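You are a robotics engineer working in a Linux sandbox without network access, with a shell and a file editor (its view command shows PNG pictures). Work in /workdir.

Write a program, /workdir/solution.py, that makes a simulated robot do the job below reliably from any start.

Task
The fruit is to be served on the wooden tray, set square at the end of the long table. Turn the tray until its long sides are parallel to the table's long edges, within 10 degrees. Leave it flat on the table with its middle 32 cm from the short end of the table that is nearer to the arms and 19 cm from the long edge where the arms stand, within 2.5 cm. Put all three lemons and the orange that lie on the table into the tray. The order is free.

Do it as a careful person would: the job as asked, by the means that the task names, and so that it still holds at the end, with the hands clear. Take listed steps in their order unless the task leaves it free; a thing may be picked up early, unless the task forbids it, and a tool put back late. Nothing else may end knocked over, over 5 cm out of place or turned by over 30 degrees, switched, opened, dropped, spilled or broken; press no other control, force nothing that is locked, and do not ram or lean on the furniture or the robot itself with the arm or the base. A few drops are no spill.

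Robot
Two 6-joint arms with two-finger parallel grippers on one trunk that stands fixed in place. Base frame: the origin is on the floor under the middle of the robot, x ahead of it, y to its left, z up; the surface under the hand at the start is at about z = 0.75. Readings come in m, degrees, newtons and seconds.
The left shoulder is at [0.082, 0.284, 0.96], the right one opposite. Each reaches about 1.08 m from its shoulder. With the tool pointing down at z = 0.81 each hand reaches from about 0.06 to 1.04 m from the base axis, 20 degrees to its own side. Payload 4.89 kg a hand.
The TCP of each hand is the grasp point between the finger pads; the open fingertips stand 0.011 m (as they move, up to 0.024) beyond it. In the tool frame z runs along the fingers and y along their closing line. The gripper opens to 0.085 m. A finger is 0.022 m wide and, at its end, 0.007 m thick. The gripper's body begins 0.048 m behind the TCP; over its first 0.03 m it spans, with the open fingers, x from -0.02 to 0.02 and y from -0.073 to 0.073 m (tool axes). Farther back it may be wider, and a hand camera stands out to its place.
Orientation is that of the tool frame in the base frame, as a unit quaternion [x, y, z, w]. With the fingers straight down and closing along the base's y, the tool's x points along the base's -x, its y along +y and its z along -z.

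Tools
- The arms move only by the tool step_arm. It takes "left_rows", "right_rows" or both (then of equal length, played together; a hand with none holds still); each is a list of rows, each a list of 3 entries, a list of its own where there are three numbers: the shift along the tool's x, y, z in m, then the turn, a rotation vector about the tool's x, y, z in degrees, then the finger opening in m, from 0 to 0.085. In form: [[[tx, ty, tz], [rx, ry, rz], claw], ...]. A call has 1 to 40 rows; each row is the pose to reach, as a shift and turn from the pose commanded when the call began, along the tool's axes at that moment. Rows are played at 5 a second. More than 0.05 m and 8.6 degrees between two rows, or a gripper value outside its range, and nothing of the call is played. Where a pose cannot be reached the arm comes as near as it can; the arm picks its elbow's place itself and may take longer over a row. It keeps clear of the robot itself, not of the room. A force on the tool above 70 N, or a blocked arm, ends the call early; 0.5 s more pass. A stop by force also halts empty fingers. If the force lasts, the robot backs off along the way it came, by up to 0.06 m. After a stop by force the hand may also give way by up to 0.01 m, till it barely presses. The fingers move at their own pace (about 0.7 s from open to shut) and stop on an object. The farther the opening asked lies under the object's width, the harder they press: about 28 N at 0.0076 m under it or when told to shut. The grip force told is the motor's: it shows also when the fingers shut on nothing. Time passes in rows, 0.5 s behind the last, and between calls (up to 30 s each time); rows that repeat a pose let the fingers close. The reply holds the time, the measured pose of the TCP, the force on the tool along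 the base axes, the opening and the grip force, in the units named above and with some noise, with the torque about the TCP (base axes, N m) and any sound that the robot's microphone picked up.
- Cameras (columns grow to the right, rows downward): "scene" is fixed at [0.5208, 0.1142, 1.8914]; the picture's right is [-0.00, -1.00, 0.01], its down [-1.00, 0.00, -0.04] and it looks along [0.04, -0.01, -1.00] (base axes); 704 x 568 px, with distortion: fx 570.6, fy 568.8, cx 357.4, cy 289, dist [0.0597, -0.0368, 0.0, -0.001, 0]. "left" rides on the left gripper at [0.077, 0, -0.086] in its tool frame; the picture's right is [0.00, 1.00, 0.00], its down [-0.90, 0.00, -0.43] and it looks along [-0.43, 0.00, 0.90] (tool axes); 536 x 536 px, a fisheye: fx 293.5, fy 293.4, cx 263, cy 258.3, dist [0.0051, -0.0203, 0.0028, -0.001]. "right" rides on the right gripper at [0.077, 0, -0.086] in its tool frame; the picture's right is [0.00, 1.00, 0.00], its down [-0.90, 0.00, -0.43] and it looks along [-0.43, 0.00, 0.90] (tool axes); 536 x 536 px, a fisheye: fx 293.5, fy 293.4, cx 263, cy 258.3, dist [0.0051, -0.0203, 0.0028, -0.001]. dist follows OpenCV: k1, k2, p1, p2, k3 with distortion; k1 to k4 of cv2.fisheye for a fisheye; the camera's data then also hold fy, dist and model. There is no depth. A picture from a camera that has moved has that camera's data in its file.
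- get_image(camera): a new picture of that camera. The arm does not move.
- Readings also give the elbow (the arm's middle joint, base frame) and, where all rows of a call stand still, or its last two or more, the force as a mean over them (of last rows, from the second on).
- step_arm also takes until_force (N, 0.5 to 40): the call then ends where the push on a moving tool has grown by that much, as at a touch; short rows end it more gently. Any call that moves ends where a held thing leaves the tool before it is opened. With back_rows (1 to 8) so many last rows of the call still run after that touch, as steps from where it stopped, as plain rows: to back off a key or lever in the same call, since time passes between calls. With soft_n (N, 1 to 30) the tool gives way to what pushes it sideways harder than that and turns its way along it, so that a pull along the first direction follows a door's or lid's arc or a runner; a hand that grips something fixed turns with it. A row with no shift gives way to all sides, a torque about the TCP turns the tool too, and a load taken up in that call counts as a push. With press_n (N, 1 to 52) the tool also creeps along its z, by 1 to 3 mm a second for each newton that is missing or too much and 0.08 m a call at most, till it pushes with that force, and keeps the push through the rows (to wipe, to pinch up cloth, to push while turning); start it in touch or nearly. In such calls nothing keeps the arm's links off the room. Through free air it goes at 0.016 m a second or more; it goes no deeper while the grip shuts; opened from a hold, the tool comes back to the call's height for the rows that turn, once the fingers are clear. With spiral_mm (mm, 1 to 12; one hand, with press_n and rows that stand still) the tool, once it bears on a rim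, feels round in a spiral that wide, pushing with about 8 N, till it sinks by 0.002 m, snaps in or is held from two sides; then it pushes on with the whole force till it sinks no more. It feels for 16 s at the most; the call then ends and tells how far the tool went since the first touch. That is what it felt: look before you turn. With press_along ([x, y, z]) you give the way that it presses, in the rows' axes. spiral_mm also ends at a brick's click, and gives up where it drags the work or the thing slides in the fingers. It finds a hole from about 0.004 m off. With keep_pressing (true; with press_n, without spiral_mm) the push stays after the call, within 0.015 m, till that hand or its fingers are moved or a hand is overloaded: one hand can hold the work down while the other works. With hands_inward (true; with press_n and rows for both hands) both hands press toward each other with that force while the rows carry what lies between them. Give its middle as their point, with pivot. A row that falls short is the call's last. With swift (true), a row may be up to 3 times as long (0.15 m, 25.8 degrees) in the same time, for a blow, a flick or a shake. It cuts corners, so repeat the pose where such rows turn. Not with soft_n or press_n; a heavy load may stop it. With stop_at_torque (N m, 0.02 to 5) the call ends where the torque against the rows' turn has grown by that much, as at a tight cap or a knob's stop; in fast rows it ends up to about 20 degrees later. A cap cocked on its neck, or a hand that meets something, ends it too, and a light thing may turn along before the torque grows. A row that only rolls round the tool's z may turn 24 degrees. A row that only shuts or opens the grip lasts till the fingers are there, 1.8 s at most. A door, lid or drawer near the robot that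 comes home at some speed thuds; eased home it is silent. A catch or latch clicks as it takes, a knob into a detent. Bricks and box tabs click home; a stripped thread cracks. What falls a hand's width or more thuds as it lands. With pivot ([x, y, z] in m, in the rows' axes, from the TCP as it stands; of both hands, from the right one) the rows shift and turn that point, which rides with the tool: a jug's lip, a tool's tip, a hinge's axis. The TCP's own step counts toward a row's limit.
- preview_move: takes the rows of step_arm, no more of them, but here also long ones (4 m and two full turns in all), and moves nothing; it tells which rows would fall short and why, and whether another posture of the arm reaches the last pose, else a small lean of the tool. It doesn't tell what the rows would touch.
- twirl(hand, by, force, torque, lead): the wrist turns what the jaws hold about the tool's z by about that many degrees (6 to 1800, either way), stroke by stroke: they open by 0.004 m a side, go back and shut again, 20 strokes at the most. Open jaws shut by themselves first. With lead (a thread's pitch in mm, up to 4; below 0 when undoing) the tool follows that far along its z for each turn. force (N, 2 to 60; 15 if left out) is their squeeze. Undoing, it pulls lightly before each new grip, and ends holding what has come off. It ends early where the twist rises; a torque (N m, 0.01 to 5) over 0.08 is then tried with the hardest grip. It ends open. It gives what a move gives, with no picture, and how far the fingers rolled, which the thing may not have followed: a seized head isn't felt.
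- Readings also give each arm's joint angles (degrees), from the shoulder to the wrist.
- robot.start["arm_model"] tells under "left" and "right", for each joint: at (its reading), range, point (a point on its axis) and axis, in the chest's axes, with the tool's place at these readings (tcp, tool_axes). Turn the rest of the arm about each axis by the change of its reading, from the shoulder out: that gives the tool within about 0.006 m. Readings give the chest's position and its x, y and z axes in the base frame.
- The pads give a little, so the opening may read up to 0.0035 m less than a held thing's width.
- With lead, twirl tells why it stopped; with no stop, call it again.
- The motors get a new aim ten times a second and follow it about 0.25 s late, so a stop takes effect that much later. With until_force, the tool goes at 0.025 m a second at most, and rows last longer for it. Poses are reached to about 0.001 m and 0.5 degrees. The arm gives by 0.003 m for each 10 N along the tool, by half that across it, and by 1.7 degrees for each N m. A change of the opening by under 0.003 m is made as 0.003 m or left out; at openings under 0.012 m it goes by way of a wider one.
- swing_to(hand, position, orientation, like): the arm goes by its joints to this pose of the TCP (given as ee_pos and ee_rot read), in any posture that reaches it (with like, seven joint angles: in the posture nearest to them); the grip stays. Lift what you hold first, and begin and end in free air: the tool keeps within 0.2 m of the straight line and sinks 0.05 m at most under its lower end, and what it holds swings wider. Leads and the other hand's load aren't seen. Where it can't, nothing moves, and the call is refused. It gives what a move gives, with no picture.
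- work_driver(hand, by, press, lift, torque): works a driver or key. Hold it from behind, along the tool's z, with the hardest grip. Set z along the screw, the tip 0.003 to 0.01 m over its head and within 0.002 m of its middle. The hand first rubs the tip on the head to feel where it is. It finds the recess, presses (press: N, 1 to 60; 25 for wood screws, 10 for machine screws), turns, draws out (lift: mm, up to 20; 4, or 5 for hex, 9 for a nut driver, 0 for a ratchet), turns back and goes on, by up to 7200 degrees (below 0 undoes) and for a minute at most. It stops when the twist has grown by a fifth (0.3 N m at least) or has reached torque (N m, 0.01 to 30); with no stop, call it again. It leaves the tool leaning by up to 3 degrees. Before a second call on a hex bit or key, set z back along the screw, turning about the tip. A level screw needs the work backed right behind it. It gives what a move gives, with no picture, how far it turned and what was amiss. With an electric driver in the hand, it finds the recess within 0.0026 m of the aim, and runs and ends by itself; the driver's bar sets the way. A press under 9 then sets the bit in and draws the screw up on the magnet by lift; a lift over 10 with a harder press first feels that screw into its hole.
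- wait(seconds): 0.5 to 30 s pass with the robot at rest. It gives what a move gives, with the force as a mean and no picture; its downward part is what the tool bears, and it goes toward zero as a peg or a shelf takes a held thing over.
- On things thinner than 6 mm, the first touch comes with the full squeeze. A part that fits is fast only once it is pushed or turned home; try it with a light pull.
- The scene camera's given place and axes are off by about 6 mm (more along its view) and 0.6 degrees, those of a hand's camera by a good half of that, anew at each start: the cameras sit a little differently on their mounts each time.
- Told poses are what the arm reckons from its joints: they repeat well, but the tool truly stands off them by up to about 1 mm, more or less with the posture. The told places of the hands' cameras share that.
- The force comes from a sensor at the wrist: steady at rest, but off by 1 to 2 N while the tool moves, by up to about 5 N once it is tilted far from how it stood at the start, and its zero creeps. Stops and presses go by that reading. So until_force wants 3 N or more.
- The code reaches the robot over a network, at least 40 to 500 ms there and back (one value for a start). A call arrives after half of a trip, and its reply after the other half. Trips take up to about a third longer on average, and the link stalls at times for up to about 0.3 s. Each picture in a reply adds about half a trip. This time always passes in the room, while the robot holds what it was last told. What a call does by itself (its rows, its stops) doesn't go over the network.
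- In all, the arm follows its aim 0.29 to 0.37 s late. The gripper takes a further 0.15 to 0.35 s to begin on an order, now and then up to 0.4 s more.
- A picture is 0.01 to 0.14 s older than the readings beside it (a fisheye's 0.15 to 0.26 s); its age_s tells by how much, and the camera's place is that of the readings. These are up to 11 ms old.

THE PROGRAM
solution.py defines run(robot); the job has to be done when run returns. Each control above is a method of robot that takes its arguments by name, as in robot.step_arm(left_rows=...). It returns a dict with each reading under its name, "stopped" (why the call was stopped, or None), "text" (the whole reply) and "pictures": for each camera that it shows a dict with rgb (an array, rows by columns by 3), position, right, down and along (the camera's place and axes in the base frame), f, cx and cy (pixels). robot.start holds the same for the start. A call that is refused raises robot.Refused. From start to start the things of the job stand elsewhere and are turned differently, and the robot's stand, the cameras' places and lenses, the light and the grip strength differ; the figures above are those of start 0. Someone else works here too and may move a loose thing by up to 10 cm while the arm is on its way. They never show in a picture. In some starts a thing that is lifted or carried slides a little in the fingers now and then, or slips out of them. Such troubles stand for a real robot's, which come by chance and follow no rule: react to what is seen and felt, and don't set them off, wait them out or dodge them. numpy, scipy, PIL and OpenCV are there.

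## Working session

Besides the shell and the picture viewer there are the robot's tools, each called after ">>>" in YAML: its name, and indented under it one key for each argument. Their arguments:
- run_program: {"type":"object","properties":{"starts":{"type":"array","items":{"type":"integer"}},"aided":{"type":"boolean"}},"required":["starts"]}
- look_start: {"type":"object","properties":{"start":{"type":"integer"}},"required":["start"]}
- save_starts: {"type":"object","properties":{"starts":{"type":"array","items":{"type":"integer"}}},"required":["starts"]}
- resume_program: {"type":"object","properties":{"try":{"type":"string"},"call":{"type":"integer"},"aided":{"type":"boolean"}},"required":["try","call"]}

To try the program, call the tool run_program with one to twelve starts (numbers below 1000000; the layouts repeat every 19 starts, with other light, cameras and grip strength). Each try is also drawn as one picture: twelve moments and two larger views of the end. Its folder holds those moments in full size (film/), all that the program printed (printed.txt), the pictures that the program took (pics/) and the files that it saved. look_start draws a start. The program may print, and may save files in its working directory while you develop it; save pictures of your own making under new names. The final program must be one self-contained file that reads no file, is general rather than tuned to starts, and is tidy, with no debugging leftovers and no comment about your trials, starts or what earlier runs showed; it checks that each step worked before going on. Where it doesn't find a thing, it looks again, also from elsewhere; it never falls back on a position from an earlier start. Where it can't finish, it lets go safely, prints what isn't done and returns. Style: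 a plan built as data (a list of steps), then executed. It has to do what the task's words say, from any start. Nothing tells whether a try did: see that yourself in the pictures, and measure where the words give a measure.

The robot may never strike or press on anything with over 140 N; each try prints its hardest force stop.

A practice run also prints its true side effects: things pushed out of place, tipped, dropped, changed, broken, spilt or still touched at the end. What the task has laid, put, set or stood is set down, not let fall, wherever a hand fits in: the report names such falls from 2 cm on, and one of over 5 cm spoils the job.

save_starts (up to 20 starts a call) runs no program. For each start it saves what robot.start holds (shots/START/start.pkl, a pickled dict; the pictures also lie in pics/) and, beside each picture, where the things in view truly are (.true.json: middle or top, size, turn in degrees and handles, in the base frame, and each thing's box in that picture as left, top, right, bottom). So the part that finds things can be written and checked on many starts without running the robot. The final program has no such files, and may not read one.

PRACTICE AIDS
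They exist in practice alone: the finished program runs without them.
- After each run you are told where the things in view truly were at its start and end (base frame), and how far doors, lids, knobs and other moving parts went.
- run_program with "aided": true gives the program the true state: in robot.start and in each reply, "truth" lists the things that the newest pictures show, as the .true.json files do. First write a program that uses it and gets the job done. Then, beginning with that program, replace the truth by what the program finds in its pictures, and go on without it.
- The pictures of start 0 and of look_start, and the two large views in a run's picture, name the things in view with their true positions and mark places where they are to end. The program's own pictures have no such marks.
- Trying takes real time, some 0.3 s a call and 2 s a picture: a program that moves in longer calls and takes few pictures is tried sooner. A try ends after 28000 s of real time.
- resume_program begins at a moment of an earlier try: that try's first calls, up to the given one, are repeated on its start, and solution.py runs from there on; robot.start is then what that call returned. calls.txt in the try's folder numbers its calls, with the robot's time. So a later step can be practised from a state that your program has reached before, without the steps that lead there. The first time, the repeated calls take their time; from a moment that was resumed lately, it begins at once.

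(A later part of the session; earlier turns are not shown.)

```bash
cd /workdir; ls; ls dev runs; wc -l dev/p*.py; cat dev/p1_head.py dev/p2_see.py
```

```text
__pycache__
dev
pics
runs
shots
solution.py
start0
dev:
a.png
base.py
build.sh
common.py
geo.py
lib.py
m0.png
m1.png
m2.png
m_left.png
m_right.png
mont.py
p1_head.py
p2_see.py
p3_arm.py
p4_room.py
p5_job.py
plant.npz
t1.py
t10.py
t11.py
t12.py
t13.py
t14.py
t15.py
t2.py
t3.py
t4.py
t5.py
t6.py
t7.py
t8.py
t9.py
views.py

runs:
002_start4
003_start0
004_start19
004_start20
004_start21
004_start22
004_start23
004_start24
004_start25
004_start26
004_start27
004_start28
004_start29
004_start30
005_start38
006_start38
   62 dev/p1_head.py
  374 dev/p2_see.py
   89 dev/p3_arm.py
  217 dev/p4_room.py
  396 dev/p5_job.py
 1138 total
"""Set the wooden tray square at the table's end and serve the fruit on it.

The cameras find the table's corner, the tray, the fruit and what stands in the way.
From that a plan is made as a list of steps. Each step is checked as it is done, and
after any surprise the robot looks again and plans anew.
"""
import itertools
from collections import namedtuple

import cv2
import numpy as np
from scipy import ndimage, sparse
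from scipy.sparse.csgraph import dijkstra
from scipy.spatial import ConvexHull
from scipy.spatial.transform import Rotation

# The job. Lengths are in metres, angles in radians.
TABLE_Z = 0.75
FROM_EDGE, FROM_END = 0.19, 0.32
# The cloth flares out beyond the table top. The tray is aimed so that its place is within
# the tolerance whether it is measured from the top's edges or from the cloth's hem.
HEM_ALLOWANCE = np.array([0.015, 0.018])
WANTED = {"lemon": 3, "orange": 1}

# The things. The tray's x runs across it and its y along it, as the base's do when it is square.
TRAY_HALF = np.array([0.155, 0.229])
TRAY_WALL, TRAY_FLOOR = 0.015, 0.011
SIDE_HEIGHT, END_HEIGHT, END_FLAT = 0.045, 0.065, 0.075
FRUIT_RADIUS = {"lemon": (0.021, 0.032), "orange": (0.029, 0.040)}
FRUIT_STRETCH = {"lemon": 1.33, "orange": 1.0}
VASE_RADIUS, VASE_HEIGHT = 0.056, 0.19
CLUTTER_HEIGHT = 0.25

HANDS = ("left", "right")
CAMERAS = ("scene",) + HANDS
UP = np.array([0.0, 0.0, 1.0])
OPEN = 0.085


def unit(vectors):
    return vectors / np.maximum(np.linalg.norm(vectors, axis=-1, keepdims=True), 1e-12)


def to_base(frame, local):
    """Points given in a frame (x, y, yaw) that lies on the table, in the base frame."""
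    c, s = np.cos(frame[2]), np.sin(frame[2])
    return np.asarray(local) @ [[c, s, 0], [-s, c, 0], [0, 0, 1]] + [frame[0], frame[1], TABLE_Z]


def to_frame(frame, points):
    c, s = np.cos(frame[2]), np.sin(frame[2])
    return (np.asarray(points) - [frame[0], frame[1], TABLE_Z]) @ [[c, -s, 0], [s, c, 0], [0, 0, 1]]


def grid(xs, ys, zs):
    return np.stack(np.meshgrid(xs, ys, zs, indexing="ij"), -1)


def half_turns_off(angle):
    return (angle + np.pi / 2) % np.pi - np.pi / 2


# ---------------------------------------------------------------- pictures

class View:
    """One picture with its camera, its colours and the robot's own parts that block it."""

    def __init__(self, camera, picture, blockers):
        self.camera, self.picture = camera, picture
        self.fisheye = picture.get("model") == "fisheye"
        self.focal = np.array([picture["f"], picture.get("fy", picture["f"])], float)
        self.middle = np.array([picture["cx"], picture["cy"]], float)
        self.dist = np.array(picture.get("dist", np.zeros(5)), float)
        self.mount(np.zeros(6))
        self.blockers = blockers[np.linalg.norm(blockers[:, :3] - self.origin, axis=1) > blockers[:, 3] + 0.004]

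        self.rgb = cv2.GaussianBlur(picture["rgb"].astype(np.float32), (0, 0), 0.8) + 4
        self.size = np.array(self.rgb.shape[1::-1])
        some = self.rgb[::4, ::4].reshape(-1, 3)
        pale = some[(some.min(1) > 70) & (some.max(1) < 250) & (some.max(1) < 1.45 * some.min(1))]
        pale = pale[pale.sum(1) >= np.median(pale.sum(1))] if len(pale) > 50 else np.full((1, 3), 180.0)
        logs = np.log(self.rgb) - np.median(np.log(pale), 0).astype(np.float32)
        self.light = logs.mean(2)
        self.red = logs[..., 0] - logs[..., 1]
        self.yellow = logs[..., 1] - logs[..., 2]
        self.warm = self.red + self.yellow
        self.cloth = 0.1 * self.light - self.warm

    def mount(self, error):
        """Correct the told place of the camera by a shift and a turn along its own axes."""
        axes = np.array([self.picture[name] for name in ("right", "down", "along")], float)
        self.origin = np.asarray(self.picture["position"], float) + error[:3] @ axes
        self.axes = Rotation.from_rotvec(error[3:]).as_matrix() @ axes

    def _bend(self, angle):
        return angle * np.polyval(np.append(self.dist[3::-1], 1), angle ** 2)

    def project(self, points):
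        """The pixels of points, and whether they lie in the picture."""
        x, y, z = np.moveaxis((points - self.origin) @ self.axes.T, -1, 0)
        aside = np.hypot(x, y) + 1e-12
        angle = np.arctan2(aside, z)
        if self.fisheye:
            flat = np.stack([x, y], -1) * (self._bend(angle) / aside)[..., None]
        else:
            k1, k2, p1, p2, k3 = self.dist
            x, y = x / np.maximum(z, 1e-3), y / np.maximum(z, 1e-3)
            r2 = x * x + y * y
            gain = np.polyval([k3, k2, k1, 1], r2)
            flat = np.stack([x * gain + 2 * p1 * x * y + p2 * (r2 + 2 * x * x),
                             y * gain + 2 * p2 * x * y + p1 * (r2 + 2 * y * y)], -1)
        pixels = flat * self.focal + self.middle
        inside = (pixels > 2).all(-1) & (pixels < self.size - 3).all(-1)
        return pixels, inside & (angle < (1.0 if self.fisheye else 0.88))

    def rays(self, pixels):
        flat = (np.asarray(pixels, float) - self.middle) / self.focal
        if self.fisheye:
            bent = np.linalg.norm(flat, axis=1)
            angle = bent.copy()
            for _ in range(5):
                angle += bent - self._bend(angle)
            return np.column_stack([unit(flat) * np.sin(angle)[:, None], np.cos(angle)]) @ self.axes
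        flat = cv2.undistortPoints(flat[:, None], np.eye(3), self.dist)[:, 0]
        return unit(np.column_stack([flat, np.ones(len(flat))])) @ self.axes

    def open_to(self, points):
        """Whether no part of the robot stands between the camera and the points."""
        rays = points - self.origin
        far = np.linalg.norm(rays, axis=-1)
        free = np.ones(far.shape, bool)
        for *centre, radius in self.blockers:
            offset = centre - self.origin
            along = rays @ offset / far
            free &= ~((along > 0) & (along < far) & (offset @ offset - along ** 2 < radius ** 2))
        return free

    def sample(self, image, points):
        """The image's values where the points show, and whether they do show."""
        pixels, inside = self.project(points)
        return read(image, pixels), inside & self.open_to(points)

    def wood(self):
        return (self.warm > 0.3) & (self.red > 0.1) & (self.yellow < 0.25 + 1.3 * self.red)

    def leaves(self):
        return ((self.red < -0.1) & (self.yellow > 0.03) & (self.light < -0.4)) | (self.light < -1.7)

    def peel(self):
        """Lemon and orange, which are more strongly coloured than any wood."""
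        least = np.minimum(0.33 + 1.6 * np.maximum(self.red, 0), np.maximum(1.02 - self.red, 0.5))
        return (self.yellow > least) & (self.red > -0.1) & (self.light > -1.9)


def read(image, pixels):
    where = np.moveaxis(pixels[..., ::-1], -1, 0)
    if image.ndim == 3:
        return np.stack([read(image[..., k], pixels) for k in range(3)], -1)
    return ndimage.map_coordinates(image.astype(np.float32, copy=False), where, order=1, mode="nearest")


# ---------------------------------------------------------------- tray and table

TRAY_CORNERS = np.array([[sx * x, sy * TRAY_HALF[1], z] for sx in (-1, 1) for sy in (-1, 1)
                         for x, z in ((TRAY_HALF[0], 0), (TRAY_HALF[0], SIDE_HEIGHT), (END_FLAT, END_HEIGHT))])


def search_tray(views):
    """The tray's rough frame, from a rectangle matched to the wood seen from above, or None."""
    cell = 0.006
    plane = grid(np.arange(0.2, 1.3, cell), np.arange(-0.5, 1.0, cell), [TABLE_Z + SIDE_HEIGHT])[:, :, 0]
    votes, count = np.zeros(plane.shape[:2]), np.zeros(plane.shape[:2])
    for view in views:
        wood, seen = view.sample(view.wood() | view.peel(), plane)
        votes += seen * (2 * wood - 1)
        count += seen
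    votes = (votes / np.maximum(count, 1)).astype(np.float32)
    span = np.arange(-55, 56) * cell
    best, frame = 0.3, None
    for yaw in np.radians(np.arange(-90, 90, 2)):
        out = (np.abs(to_frame((0, 0, yaw), grid(span, span, [0])[:, :, 0])[..., :2]) - TRAY_HALF).max(-1)
        body, band, ring = out < 0, (out < 0) & (out > -0.03), (out >= 0) & (out < 0.03)
        shape = 0.4 * body / body.sum() + 0.3 * band / band.sum() - 0.3 * ring / ring.sum()
        score = cv2.filter2D(votes, -1, shape.astype(np.float32), borderType=cv2.BORDER_CONSTANT)
        if score.max() > max(best, 0.5):
            best = score.max()
            frame = np.append(plane[np.unravel_index(score.argmax(), score.shape)][:2], yaw)
    return frame


def search_table(views, tray):
    """The frame of the table's near left corner, or None. The cloth is a cooler white than the floor,
    in sun and shade alike, and only edges at the table's height fall together in all views."""
    cell, reach = 0.003, 3
    plane = grid(np.arange(-0.42, 0.42, cell), np.arange(-0.6, 0.5, cell), [0.0])[:, :, 0]
    points = to_base((tray[0], tray[1], 0), plane)
    beside_tray = over_tray(tray, points, 0.08)
    steps, count = np.ones((2,) + plane.shape[:2]), np.zeros(plane.shape[:2])
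    for view in views:
        cloth, seen = view.sample(view.cloth, points)
        seen = ndimage.minimum_filter(seen & (view.sample(view.warm, points)[0] < 0.45), 2 * reach + 1)
        if (seen & beside_tray).any():
            level = np.percentile(cloth[seen & beside_tray], 60)
            cloth = np.clip((ndimage.uniform_filter(cloth, 3) - level + 0.26) / 0.2, 0, 1)
            for axis, inward in ((0, 1), (1, -1)):
                step = inward * (np.roll(cloth, -reach, axis) - np.roll(cloth, reach, axis))
                steps[axis] = np.where(seen, np.minimum(steps[axis], np.clip(step, 0, 1)), steps[axis])
            count += seen
    steps *= count >= 2
    best, frame = 0, None
    for yaw in np.radians(np.arange(-15, 15.1, 0.75)):
        local = to_frame((0, 0, yaw), plane)
        lines = []
        for axis, inward in ((0, 1), (1, -1)):
            bins = np.round(-inward * local[..., axis] / cell).astype(int)
            use = bins > 0.03 / cell
            strength = ndimage.uniform_filter1d(np.bincount(bins[use], steps[axis][use]) * cell, 3)
            lines.append((strength.max(), -inward * strength.argmax() * cell))
        (edge, x), (end, y) = lines
        if min(edge, end) > 0.025 and edge + end > best:
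            best, frame = edge + end, np.append(to_base((tray[0], tray[1], yaw), [x, y, 0])[:2], yaw)
            global DBG; DBG=(edge,end,np.sort(strength[np.abs(np.arange(len(strength))-strength.argmax())>8])[-1])
    return frame


def tray_outline(view, tray):
    """Points on the tray's outline in this view, in its frame, each with a point a little further along."""
    eye = to_frame(tray, view.origin)
    flat = eye[:2] + (TRAY_CORNERS[:, :2] - eye[:2]) * (eye[2] / (eye[2] - TRAY_CORNERS[:, 2:]))
    hull = TRAY_CORNERS[ConvexHull(flat).vertices]
    points, ahead = [], []
    for a, b in zip(hull, np.roll(hull, -1, 0)):
        length = np.linalg.norm(b - a)
        if length > 0.05 and (a[1] == b[1] or (a[0] == b[0] and a[2] == b[2] < END_HEIGHT)):
            run = a + np.arange(0.012, length - 0.01, 0.01)[:, None] * (b - a) / length
            points.extend(run)
            ahead.extend(run + 0.001 * (b - a) / length)
    return np.array(points), np.array(ahead)


def table_outline(view, table):
    """The same for the table top's edges, where the camera is far enough in that no hanging cloth shows."""
    eye = to_frame(table, view.origin)
    run = np.arange(0.02, 0.8, 0.01)[:, None]
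    points, ahead = np.empty((0, 3)), np.empty((0, 3))
    for depth, way, turn in ((eye[0], [0, -1, 0], 1), (-eye[1], [1, 0, 0], -1)):
        if depth > 0.16 * eye[2]:
            line = run[:55] * way if turn < 0 else run * way
            points, ahead = np.vstack([points, line]), np.vstack([ahead, line + 0.001 * turn * np.array(way)])
    return points, ahead


def find_edges(view, points, ahead, reach, of_tray):
    """Search across an outline for the true edge: pixels, outward normals, offsets, found, visible."""
    pixels, inside = view.project(points)
    along = unit(view.project(ahead)[0] - pixels)
    normal = np.column_stack([-along[:, 1], along[:, 0]])
    offsets = np.arange(-reach - 3, reach + 3.1, 0.5)
    across = pixels[:, None] + offsets[:, None] * normal[:, None]
    warm = read(view.warm, across)
    signal = np.clip(warm, 0.1, 0.55) if of_tray else read(view.cloth, across)
    smooth = ndimage.uniform_filter1d(signal, 5, axis=1)
    drop = smooth[:, 2:-10] - smooth[:, 10:-2]
    at, rows = drop.argmax(1) + 6, np.arange(len(points))
    if of_tray:
        found = drop.max(1) > 0.15
    else:
        found = (drop.max(1) > 0.08) & (warm[rows, at - 6] < 0.2) & (warm[rows, at + 6] < 0.4)
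    colours = read(view.rgb, across[rows[:, None], at[:, None] + np.arange(-6, 7)])
    contrast = colours[:, :2].mean(1) - colours[:, -2:].mean(1)
    share = np.einsum("nkc,nc->nk", colours - colours[:, -2:].mean(1, keepdims=True), contrast)
    share = np.clip(share / ((contrast ** 2).sum(1, keepdims=True) + 1e-6), 0, 1)
    offset = offsets[at] + 0.5 * (share.sum(1) - 6.5)
    visible = inside & view.open_to(points)
    return pixels, normal, offset, found & visible, visible


class Gauge:
    """The tray's frame, the table's frame and the cameras' mounting errors, fitted together to edges."""

    TRAY, TABLE = slice(0, 3), slice(3, 6)
    MOUNT = {camera: slice(6 + 6 * k, 12 + 6 * k) for k, camera in enumerate(CAMERAS)}

    def __init__(self):
        self.state = np.zeros(24)
        self.spread = np.diag(np.repeat([0.05, 0.05, 0.005, 0.007, 0.0025, 0.004, 0.0025, 0.004], 3) ** 2)
        self.has_table = False

    @property
    def tray(self):
        return self.state[self.TRAY].copy()

    @property
    def table(self):
        return self.state[self.TABLE].copy()

    def mounted(self, view, state=None):
        view.mount((self.state if state is None else state)[self.MOUNT[view.camera]])
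        return view

    def set_table(self, frame):
        self.state[self.TABLE], self.has_table = frame, True

    def _equations(self, view, part, state, reach):
        outline = tray_outline if part == self.TRAY else table_outline
        points, ahead = outline(self.mounted(view, state), state[part])
        if not len(points):
            return np.empty((0, 24)), np.empty(0), 0
        pixels, normal, offset, found, visible = find_edges(
            view, to_base(state[part], points), to_base(state[part], ahead), reach, part == self.TRAY)
        slopes = np.zeros((len(points), 24))
        for k in np.r_[part, self.MOUNT[view.camera]]:
            nudged = state + 1e-5 * np.eye(24)[k]
            moved = self.mounted(view, nudged).project(to_base(nudged[part], points))[0]
            slopes[:, k] = ((moved - pixels) * normal).sum(1) / 1e-5
        return slopes[found], offset[found], visible.sum()

    def fit(self, views, tray):
        """Refine all from a guess of the tray's frame. Nothing is kept unless the tray's outline fits."""
        prior, spread = self.state.copy(), self.spread.copy()
        prior[self.TRAY] = tray
        spread[self.TRAY], spread[:, self.TRAY] = 0, 0
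        spread[self.TRAY, self.TRAY] = np.eye(3) * 0.05 ** 2
        known, state = np.linalg.inv(spread), prior.copy()
        parts = [self.TRAY, self.TABLE] if self.has_table else [self.TRAY]
        for reach in (16, 8, 4, 3):
            sets = [self._equations(view, part, state, reach) for part in parts for view in views]
            slopes, offsets = np.vstack([s[0] for s in sets]), np.concatenate([s[1] for s in sets])
            step = np.zeros(24)
            for scale in np.geomspace(reach, 1.0, 6):
                weights = 1 / (1 + ((offsets - slopes @ step) / scale) ** 2) ** 2 / 2.0 ** 2
                information = known + slopes.T @ (slopes * weights[:, None])
                step = np.linalg.solve(information, known @ (prior - state) + slopes.T @ (weights * offsets))
            state += step
        on_tray = sets[:len(views)]
        agree = sum((np.abs(s[1]) < 1.5).sum() for s in on_tray)
        spread = np.linalg.inv(information)
        good = agree > max(30, 0.55 * sum(s[2] for s in on_tray)) and spread[0, 0] + spread[1, 1] < 0.007 ** 2
        if good:
            self.state, self.spread = state, spread
        for view in views:
            self.mounted(view)
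        return good


# ---------------------------------------------------------------- fruit

Fruit = namedtuple("Fruit", "kind centre radius heading in_tray whole distance")


def over_tray(tray, points, margin=0.0):
    return (np.abs(to_frame(tray, points)[..., :2]) < TRAY_HALF + margin).all(-1)


def on_table(table, points):
    x, y, _ = np.moveaxis(to_frame(table, points), -1, 0)
    return (x > 0) & (x < 0.65) & (y < 0) & (y > -1.2)


def peel_mask(view, tray, table):
    """The fruit in a view. Against the bare cloth, paler peel next to the sure peel counts too."""
    mask = ndimage.binary_opening(view.peel(), np.ones((3, 3)))
    rows, columns = np.nonzero((view.warm > 0.55) & ~mask & ndimage.maximum_filter(mask, 15))
    if len(rows):
        rays = view.rays(np.column_stack([columns, rows]))
        depths = view.origin[2] - TABLE_Z - np.linspace(0, END_HEIGHT, 4)
        behind = view.origin + depths[:, None, None] * rays / np.maximum(-rays[:, 2:], 1e-3)
        mask[rows, columns] = on_table(table, behind[0]) & ~over_tray(tray, behind, 0.005).any(0)
    return mask


def round_patches(mask):
    """The pixels of each roundish patch of a mask; patches that touch are told apart."""
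    labels, _ = ndimage.label(ndimage.binary_fill_holes(mask))
    for number, box in enumerate(ndimage.find_objects(labels), 1):
        patch = np.pad(labels[box] == number, 1)
        depth = ndimage.distance_transform_edt(patch)[patch]
        pixels = np.argwhere(patch)[:, ::-1] + [box[1].start - 1, box[0].start - 1]
        cores, left = [], depth.copy()
        while left.max() > max(4, 0.62 * depth.max()):
            core = left.argmax()
            cores.append(np.linalg.norm(pixels - pixels[core], axis=1) / depth[core])
            left[cores[-1] < 1.3] = 0
        for k, distance in enumerate(cores):
            yield pixels[(np.argmin(cores, 0) == k) & (distance < 2)]


def measure_fruit(view, pixels, tray):
    """A fruit resting on the table or in the tray that would look like these pixels, or None."""
    kind = "orange" if np.percentile(view.red[pixels[:, 1], pixels[:, 0]], 70) > 0.3 else "lemon"
    rays = view.rays(pixels)
    sight = unit(rays.mean(0))
    if sight[2] > -0.25:
        return None
    level = unit(np.cross(UP, sight + [1e-6, 0, 0]))
    basis = np.array([level, np.cross(sight, level)])
    flat = (rays @ basis.T / (rays @ sight)[:, None]).astype(np.float32)
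    hull = cv2.convexHull(flat * 1000)
    shape = cv2.moments(hull)
    if shape["m00"] <= 0:
        return None
    sight = unit(sight + np.array([shape["m10"], shape["m01"]]) / shape["m00"] / 1000 @ basis)
    sizes, ways = np.linalg.eigh(np.array([[shape["mu20"], shape["mu11"]], [shape["mu11"], shape["mu02"]]]))
    short, long = np.sin(np.arctan(2 * np.sqrt(sizes / shape["m00"]) / 1000 + 0.7 / view.focal[0]))
    half = short if kind == "lemon" else (short + long) / 2
    for floor in (TRAY_FLOOR, 0):
        distance = (view.origin[2] - TABLE_Z - floor) / (half - sight[2])
        centre = view.origin + distance * sight
        if over_tray(tray, centre):
            break
    radius, (least, most) = distance * half, FRUIT_RADIUS[kind]
    if not 0.7 * least < radius < 1.1 * most or long > 2.0 * short:
        return None
    axis = ways[:, 1] @ basis
    axis -= sight * axis[2] / sight[2]
    rim = centre + 1.15 * distance * long * np.array([[np.cos(t), np.sin(t)] for t in np.arange(12) * np.pi / 6]) @ basis
    whole = (least < radius < most and long < (1.45 if kind == "lemon" else 1.12) * short
             and len(pixels) > 0.92 * cv2.contourArea(cv2.convexHull(pixels.astype(np.int32)))
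             and view.project(rim)[1].all() and view.open_to(rim).all())
    return Fruit(kind, centre, float(np.clip(radius, least, most)), np.arctan2(axis[1], axis[0]),
                 floor > 0, bool(whole), distance / -sight[2])


def find_fruit(views, tray, table):
    """Every fruit on the table or in the tray, each from the view that shows it best.
    One that is partly hidden counts only while some of its kind are missing."""
    seen = [measure_fruit(view, pixels, tray) for view in views for pixels in round_patches(peel_mask(view, tray, table))]
    found = []
    for fruit in sorted(filter(None, seen), key=lambda fruit: (not fruit.whole, fruit.distance)):
        new = all(np.linalg.norm(fruit.centre - other.centre) > (0.04 if fruit.whole else 0.05) for other in found)
        missing = sum(other.kind == fruit.kind for other in found) < WANTED[fruit.kind]
        if new and (fruit.whole or missing) and (fruit.in_tray or on_table(table, fruit.centre)):
            found.append(fruit)
    return found
```

```bash
cd /workdir; cat dev/p3_arm.py dev/p4_room.py
```

```text
# ---------------------------------------------------------------- the robot's shape

# A pose of a hand is (x, y, z, heading, tilt): the fingers point down, are swung
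# forward by the tilt and then round the vertical by the heading.

def pose_at(position, heading=0.0, tilt=0.0):
    return np.array([*position, heading, tilt])


def tool_axes(poses):
    return Rotation.from_euler("ZY", poses[..., 3:] * [1, -1]).as_matrix() @ np.diag([-1.0, 1.0, -1.0])


def backed_off(poses, distance):
    """The poses drawn back along the fingers."""
    return np.concatenate([poses[..., :3] - distance * tool_axes(poses)[..., 2], poses[..., 3:]], -1)


def raised(poses, height):
    return poses + [0, 0, height, 0, 0]


def read_pose(reading, hand):
    _, across, ahead = Rotation.from_quat(reading[hand + "_ee_rot"]).as_matrix().T
    heading = np.arctan2(-across[0], across[1])
    return pose_at(reading[hand + "_ee_pos"], heading, np.arctan2(ahead @ np.cross(across, UP), -ahead[2]))


def fingertip(gap):
    """How far the fingertips stand beyond the TCP at this opening."""
    return 0.0243 - 0.057 * (1 - np.cos(np.arcsin(gap / 0.114 - 0.094)))


def hand_balls(gap):
    """Balls (x, y, z, radius) in the tool frame that cover the fingers, the body and the camera."""
    tip, inner = fingertip(gap), gap / 2
    finger = np.array([[0.006, inner + 0.004, tip - 0.005, 0.006], [-0.006, inner + 0.004, tip - 0.005, 0.006],
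                       [0, inner + 0.008, tip - 0.022, 0.012], [0, inner + 0.014, tip - 0.041, 0.017],
                       [0, 0.03 + 0.52 * inner, -0.056, 0.022], [0, 0.03 + 0.25 * inner, -0.08, 0.027]])
    body = [[0, 0, -0.1, 0.042], [0, 0, -0.13, 0.044], [0, 0, -0.165, 0.044], [0, 0, -0.2, 0.046],
            [0, 0, -0.242, 0.056], [0, 0, -0.27, 0.046], [0.082, 0, -0.098, 0.024], [0.06, 0, -0.125, 0.024]]
    return np.vstack([finger, finger * [1, -1, 1, 1], body])


FINGER_BALLS = 12


class Arm:
    """Where an arm's links are for given poses of its tool, with the elbow up."""

    def __init__(self, start, hand):
        model = start["arm_model"][hand]
        points, hinge = np.array(model["point"]), np.array(model["axis"][1])
        self.shoulder = np.array(start["chest position"]) + np.append(points[0, :2], points[1, 2])
        self.upper, self.fore = (np.linalg.norm(np.cross(points[b] - points[a], hinge)) for a, b in ((1, 3), (3, 4)))
        self.aside = (points[5] - points[0]) @ hinge
        to_tcp, tool_z = np.array(model["tcp"]) - points[5], np.array(model["axis"][6])
        self.hand_length = abs(to_tcp @ tool_z)
        self.wrist_length = np.linalg.norm(np.cross(to_tcp, tool_z))

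    def balls(self, poses, hand):
        """For a row of poses and the hand's balls: all centres, their radii, and which poses are in easy reach."""
        position, axes = poses[:, :3], tool_axes(poses)
        wrist = position - self.hand_length * axes[:, :, 2]
        out = wrist - self.shoulder
        swing = np.arctan2(out[:, 1], out[:, 0]) - np.arcsin(np.clip(self.aside / np.hypot(*out[:, :2].T), -1, 1))
        hinge = np.column_stack([-np.sin(swing), np.cos(swing), 0 * swing])
        link = unit(np.cross(axes[:, :, 2], hinge))
        knuckle = wrist - self.wrist_length * link
        fore_end = knuckle - self.aside * hinge
        span = np.linalg.norm(fore_end - self.shoulder, axis=1, keepdims=True)
        way = (fore_end - self.shoulder) / span
        ahead = np.minimum((span ** 2 + self.upper ** 2 - self.fore ** 2) / (2 * span), self.upper)
        elbow = self.shoulder + ahead * way + np.sqrt(self.upper ** 2 - ahead ** 2) * np.cross(way, hinge)
        links = [(wrist + knuckle) / 2, knuckle, knuckle - 0.025 * link, (knuckle + fore_end) / 2,
                 fore_end, fore_end - 0.15 * self.aside * hinge]
        links += [fore_end + share * (elbow - fore_end) for share in np.arange(1, 7) / 6]
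        centres = np.concatenate([position[:, None] + np.einsum("nij,kj->nki", axes, hand[:, :3]),
                                  np.stack(links, 1)], 1)
        radii = np.concatenate([hand[:, 3], [0.048, 0.056, 0.046, 0.048, 0.056, 0.046], np.full(6, 0.05)])
        easy = ((span[:, 0] < self.upper + self.fore - 0.012) & (span[:, 0] > 0.22)
                & ((link * axes[:, :, 0]).sum(1) < np.cos(np.radians(25))))
        return centres, radii, easy

    def body(self, pose, gap):
        centres, radii, _ = self.balls(pose[None], hand_balls(gap))
        return np.column_stack([centres[0], radii])


# ---------------------------------------------------------------- what stands in the way

Post = namedtuple("Post", "x y radius height")


def find_vase(views, table):
    """The vase, or None. Its glass hardly shows, but the dark stems meet on its axis in every view."""
    points = to_base(table, grid(np.arange(0, 0.55, 0.004), np.arange(-1.2, 0, 0.004), np.arange(0.04, 0.14, 0.01)))
    agreed, count = np.ones(points.shape[:3]), np.zeros(points.shape[:3])
    for view in views:
        shade = np.clip(40 * view.light + 180, 0, 255).astype(np.uint8)
        dark = (shade + 14.0 < cv2.medianBlur(shade, 41)) & (view.red < 0.02)
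        stems, seen = view.sample(ndimage.uniform_filter(dark.astype(np.float32), 5), points)
        agreed, count = np.where(seen, np.minimum(agreed, stems), agreed), count + seen
    score = ndimage.gaussian_filter((agreed * (count >= 3)).mean(2), 2)
    x, y, _ = points[np.unravel_index(score.argmax(), score.shape)][0]
    return Post(x, y, VASE_RADIUS, VASE_HEIGHT) if score.max() > 0.02 else None


def find_glass(views, table):
    """The glass whose bright rim shows best in these views, or None."""
    cell = 0.003
    ridges = [np.clip((view.light - cv2.GaussianBlur(view.light, (0, 0), 1.5)) / 0.02, -1, 1) for view in views]
    span = np.hypot(*np.meshgrid(*[np.arange(-26, 27) * cell] * 2))
    best, glass = 0.1, None
    for height in np.arange(0.08, 0.2, 0.004):
        plane = to_base(table, grid(np.arange(0, 0.55, cell), np.arange(-1, 0, cell), [height])[:, :, 0])
        values, seen = np.moveaxis([view.sample(ridge, plane) for view, ridge in zip(views, ridges)], 1, 0)
        pooled = (values * seen).sum(0) / np.maximum(seen.sum(0), 2)
        for radius in np.arange(0.03, 0.058, cell):
            on, off = (np.exp(-((np.abs(span - radius) - aside) / 0.002) ** 2) for aside in (0, 0.007))
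            score = np.sqrt(radius) * cv2.filter2D(pooled, -1, on / on.sum() - off / off.sum(),
                                                   borderType=cv2.BORDER_CONSTANT)
            if score.max() > best:
                x, y, _ = plane[np.unravel_index(score.argmax(), score.shape)]
                best, glass = score.max(), Post(x, y, radius + 0.001, height)
    return glass


def carve(views, masks, points, solid):
    """Of the points marked solid, those that several views see, and all of them within their masks."""
    solid, count = solid.copy(), np.zeros(solid.shape)
    for view, mask in zip(views, masks):
        hit, seen = view.sample(ndimage.maximum_filter(mask, 3), points[solid])
        count[solid] += seen
        solid[solid] = ~seen | (hit > 0.5)
    return solid & (count >= 3)


def largest_piece(solid):
    labels, _ = ndimage.label(solid, np.ones((3, 3, 3)))
    return solid & (labels == np.bincount(labels[solid], minlength=1).argmax())


def find_chair(views, table, tray):
    """Two opposite corners, in the table's frame, of a block round the chair back at the near edge, or None."""
    local = grid(np.arange(-0.12, -0.005, 0.005), np.arange(-1.2, 0, 0.005), np.arange(0.005, 0.11, 0.005))
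    points = to_base(table, local)
    chair = local[largest_piece(carve(views, [view.wood() for view in views], points, ~over_tray(tray, points, 0.03)))]
    return (chair.min(0) - 0.01, chair.max(0) + [0, 0.01, 0.01]) if len(chair) > 100 else None


class Leaves:
    """The distance to a bunch in a vase: what is green or dark in all views, and all that is above it."""

    CELL = 0.01

    def __init__(self, views, vase):
        across = np.arange(-0.36, 0.361, self.CELL)
        points = grid(vase.x + across, vase.y + across, TABLE_Z + np.arange(0, 0.7, self.CELL))
        self.corner = points[0, 0, 0]
        aside, height = np.hypot(points[..., 0] - vase.x, points[..., 1] - vase.y), points[..., 2] - TABLE_Z
        solid = carve(views, [view.leaves() for view in views], points, (aside < 0.26) & (height > 0.12) & (height < 0.34))
        bunch = np.maximum.accumulate(largest_piece(solid | (aside < np.minimum(height - 0.1, 0.11))), axis=2)
        self.field = ndimage.distance_transform_edt(~bunch) * self.CELL

    def distance(self, points):
        where = np.moveaxis((points - self.corner) / self.CELL, -1, 0)
        return ndimage.map_coordinates(self.field, where, order=1, mode="nearest")


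def beyond(*excess):
    """The signed distance to a block, from how far a point is beyond each of its faces."""
    return np.sqrt(sum(np.maximum(e, 0) ** 2 for e in excess)) + np.minimum(np.max(excess, axis=0), 0)


def fruit_balls(fruit):
    reach = (FRUIT_STRETCH[fruit.kind] - 1) * fruit.radius * np.array([np.cos(fruit.heading), np.sin(fruit.heading), 0])
    return np.array([[*(fruit.centre + side * reach), fruit.radius] for side in (-1, 1)])


class Room:
    """All that a hand has to keep clear of. Far from all fruit, the table is taken to be full of tall things."""

    def __init__(self, table, posts, leaves, chair):
        self.table, self.posts, self.leaves, self.chair = table, posts, leaves, chair
        self.bare_to = np.array([0.45, -0.6])
        self.tray, self.fruit = None, []

    def update(self, table, tray, fruit):
        self.table, self.tray, self.fruit = table, tray, fruit
        for x, y, _ in (to_frame(table, one.centre) for one in fruit):
            self.bare_to = np.array([max(self.bare_to[0], x + 0.08), min(self.bare_to[1], y - 0.12)])

    def post_distance(self, points):
        x, y, z = np.moveaxis(points, -1, 0)
        return np.min([np.full(z.shape, 1.0)] + [beyond(np.hypot(x - post.x, y - post.y) - post.radius,
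                                                        z - TABLE_Z - post.height) for post in self.posts], axis=0)

    def distances(self, points, balls):
        """How far points are from what they may pass over, and from what stands up."""
        local = to_frame(self.table, points)
        x, y, z = np.moveaxis(local, -1, 0)
        u, v = np.moveaxis(np.abs(to_frame(self.tray, points)[..., :2]) - TRAY_HALF, -1, 0)
        end_height = np.interp(u, [END_FLAT - TRAY_HALF[0], 0], [END_HEIGHT, SIDE_HEIGHT])
        upright = [self.post_distance(points),
                   beyond(np.minimum(self.bare_to[0] - x, y - self.bare_to[1]), 0.08 - x, z - CLUTTER_HEIGHT),
                   beyond(u, -u - TRAY_WALL, v, z - SIDE_HEIGHT), beyond(v, -v - TRAY_WALL, u, z - end_height)]
        upright += [np.linalg.norm(points - ball[:3], axis=-1) - ball[3] for ball in balls]
        if self.chair:
            upright.append(beyond(*np.moveaxis(np.maximum(self.chair[0] - local, local - self.chair[1]), -1, 0)))
        return np.minimum(z, beyond(u, v, z - TRAY_FLOOR)), np.min(upright, axis=0)


# ---------------------------------------------------------------- choosing poses and ways

BLOCKED = 50.0
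STAND_OFF, CARRY_HEIGHT = 0.1, 0.015


class Planner:
    """Poses and ways for one hand, with the room and the other arm as they are now."""

    def __init__(self, room, arm, other_arm, but=None):
        self.room, self.arm, self.other_arm = room, arm, other_arm[FINGER_BALLS::2]
        self.others = [fruit for fruit in room.fruit if fruit is not but]

    def crowding(self, poses, gap, load=None):
        """For each pose: 0 in the clear, about 1 for a part that nearly touches, over BLOCKED if it can't be."""
        hand = hand_balls(gap)
        if load is not None:
            hand = np.vstack([fruit_balls(load._replace(centre=np.zeros(3), heading=0.0)), hand])
        centres, radii, easy = self.arm.balls(poses, hand)
        floor, upright = self.room.distances(centres, [ball for one in self.others for ball in fruit_balls(one)])
        floor[:, :FINGER_BALLS + 2 * (load is not None)] += 0.025
        clear = np.minimum(floor, upright) - radii
        margins = np.where(np.arange(len(radii)) < FINGER_BALLS + 2 * (load is not None), 0.014, 0.02)
        for *centre, radius in self.other_arm:
            clear = np.minimum(clear, np.linalg.norm(centres - centre, axis=-1) - radii - radius - 0.03)
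        cost = np.maximum(1 - clear / margins, 0) ** 2 + BLOCKED * np.maximum(-clear / 0.002, 0)
        if self.room.leaves:
            cost += 1.5 * np.maximum(1 - (self.room.leaves.distance(centres) - radii) / 0.05, 0) ** 2
        return cost.sum(1) + 10 * BLOCKED * ~easy

    def grasp(self, fruit):
        """The best pose and opening to take a fruit, and its cost. A lemon is taken across its length."""
        options = []
        tilts = np.radians([0, 10, 20, 25, 30, 35, 40])
        for heading, play in itertools.product(np.radians(np.arange(-90, 91, 5)), (0.026, 0.014)):
            askew = half_turns_off(heading - fruit.heading) * (fruit.kind == "lemon")
            width = 2 * fruit.radius * np.hypot(np.cos(askew), FRUIT_STRETCH[fruit.kind] * np.sin(askew))
            gap = min(OPEN, width + play)
            tips = fingertip(2 * fruit.radius - 0.005) * np.cos(tilts) + 0.011 * np.sin(tilts)
            poses = np.array([pose_at([*fruit.centre[:2], max(fruit.centre[2], TABLE_Z + tip + 0.004)], heading, tilt)
                              for tip, tilt in zip(tips, tilts)])
            stations = np.concatenate([backed_off(poses, back) for back in (0, 0.02, 0.05, STAND_OFF)])
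            costs = [1, 0.5, 0.5, 0.5] @ self.crowding(stations, gap).reshape(4, -1)
            costs += (askew / 0.4) ** 2 + 2 * tilts ** 2 + 0.2 * heading ** 2 + 40 * (0.026 + width - gap)
            options.append((costs.min(), poses[costs.argmin()], gap))
        return min(options, key=lambda option: option[0])

    def spot(self, fruit, grasp, gap, side):
        """The best pose to set a fruit down in the tray, toward this hand's side of it, and its cost."""
        local = grid(np.arange(-0.06, 0.061, 0.03), np.arange(-0.135, 0.136, 0.03), [0.0]).reshape(-1, 3)
        places = to_base(self.room.tray, local) + UP * (grasp[2] - TABLE_Z + TRAY_FLOOR)
        costs = 3 * np.abs(local[:, 1] - 0.06 * side)
        for other in self.others:
            costs += 4 * np.maximum(1 - np.linalg.norm(places - other.centre, axis=1) / 0.13, 0)
        turns = list(itertools.product(np.radians(np.arange(-60, 61, 20)), grasp[4] + np.radians([-20, -10, 0, 10, 20])))
        poses = np.array([pose_at(place, *turn) for turn in turns for place in places])
        costs = (np.tile(costs, len(turns)) + 8 * (poses[:, 4] - grasp[4]) ** 2 + 0.2 * (poses[:, 3] - grasp[3]) ** 2
                 + self.crowding(poses, gap, fruit) + self.crowding(backed_off(poses, STAND_OFF), gap)
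                 + self.crowding(raised(poses, 0.06), gap))
        return costs.min(), poses[costs.argmin()]

    def way(self, start, goal, gap, load=None):
        """Poses from start to goal that swerve aside and upward where needed, or None.
        A load is kept low and away from the table's edge."""
        lever = np.array([1, 1, 1, 0.2, 0.2])
        line = np.linspace(start, goal, 2 + int(np.linalg.norm((goal - start) * lever) / 0.015))
        if load is None and self.crowding(line, gap).max() < 0.05:
            return line
        aside = np.append(unit(np.cross(UP, goal[:3] - start[:3] + [0, 1e-3, 0])), [0, 0])
        swerves, lifts = np.arange(-12, 13) * 0.018, np.r_[np.arange(0, 0.07, 0.008), np.arange(0.08, 0.25, 0.02)]
        nodes = line[:, None, None] + swerves[:, None, None] * aside + lifts[:, None] * np.eye(5)[2]
        index, nodes = np.arange(nodes.size // 5).reshape(nodes.shape[:3]), nodes.reshape(-1, 5)
        crowding = self.crowding(nodes, gap, load)
        toll = 1 + 25 * crowding
        if load is not None:
            inward, _, height = to_frame(self.room.table, nodes[:, :3]).T
            toll += ((height - load.radius) / 0.02) ** 2 + 6 * np.maximum(1 - inward / 0.15, 0) ** 2
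        pairs = []
        for shift in itertools.product((0, 1), (-1, 0, 1), (-1, 0, 1)):
            here, there = (tuple(slice(max(0, -k * sign), size - max(0, k * sign))
                                 for k, size in zip(shift, index.shape)) for sign in (1, -1))
            pairs.append([index[here].ravel(), index[there].ravel()])
        a, b = np.concatenate(pairs, 1)
        weights = np.linalg.norm((nodes[a] - nodes[b]) * lever, axis=1) * (toll[a] + toll[b])
        first, chain = index[0, len(swerves) // 2, 0], [index[-1, len(swerves) // 2, 0]]
        _, before = dijkstra(sparse.csr_matrix((weights, (a, b))), indices=first, return_predecessors=True)
        while chain[-1] != first:
            chain.append(before[chain[-1]])
        if crowding[chain].max() > BLOCKED + crowding[first]:
            return None
        return np.vstack([start, ndimage.gaussian_filter1d(nodes[chain[::-1]], 0.8, axis=0, mode="nearest"), goal])
```

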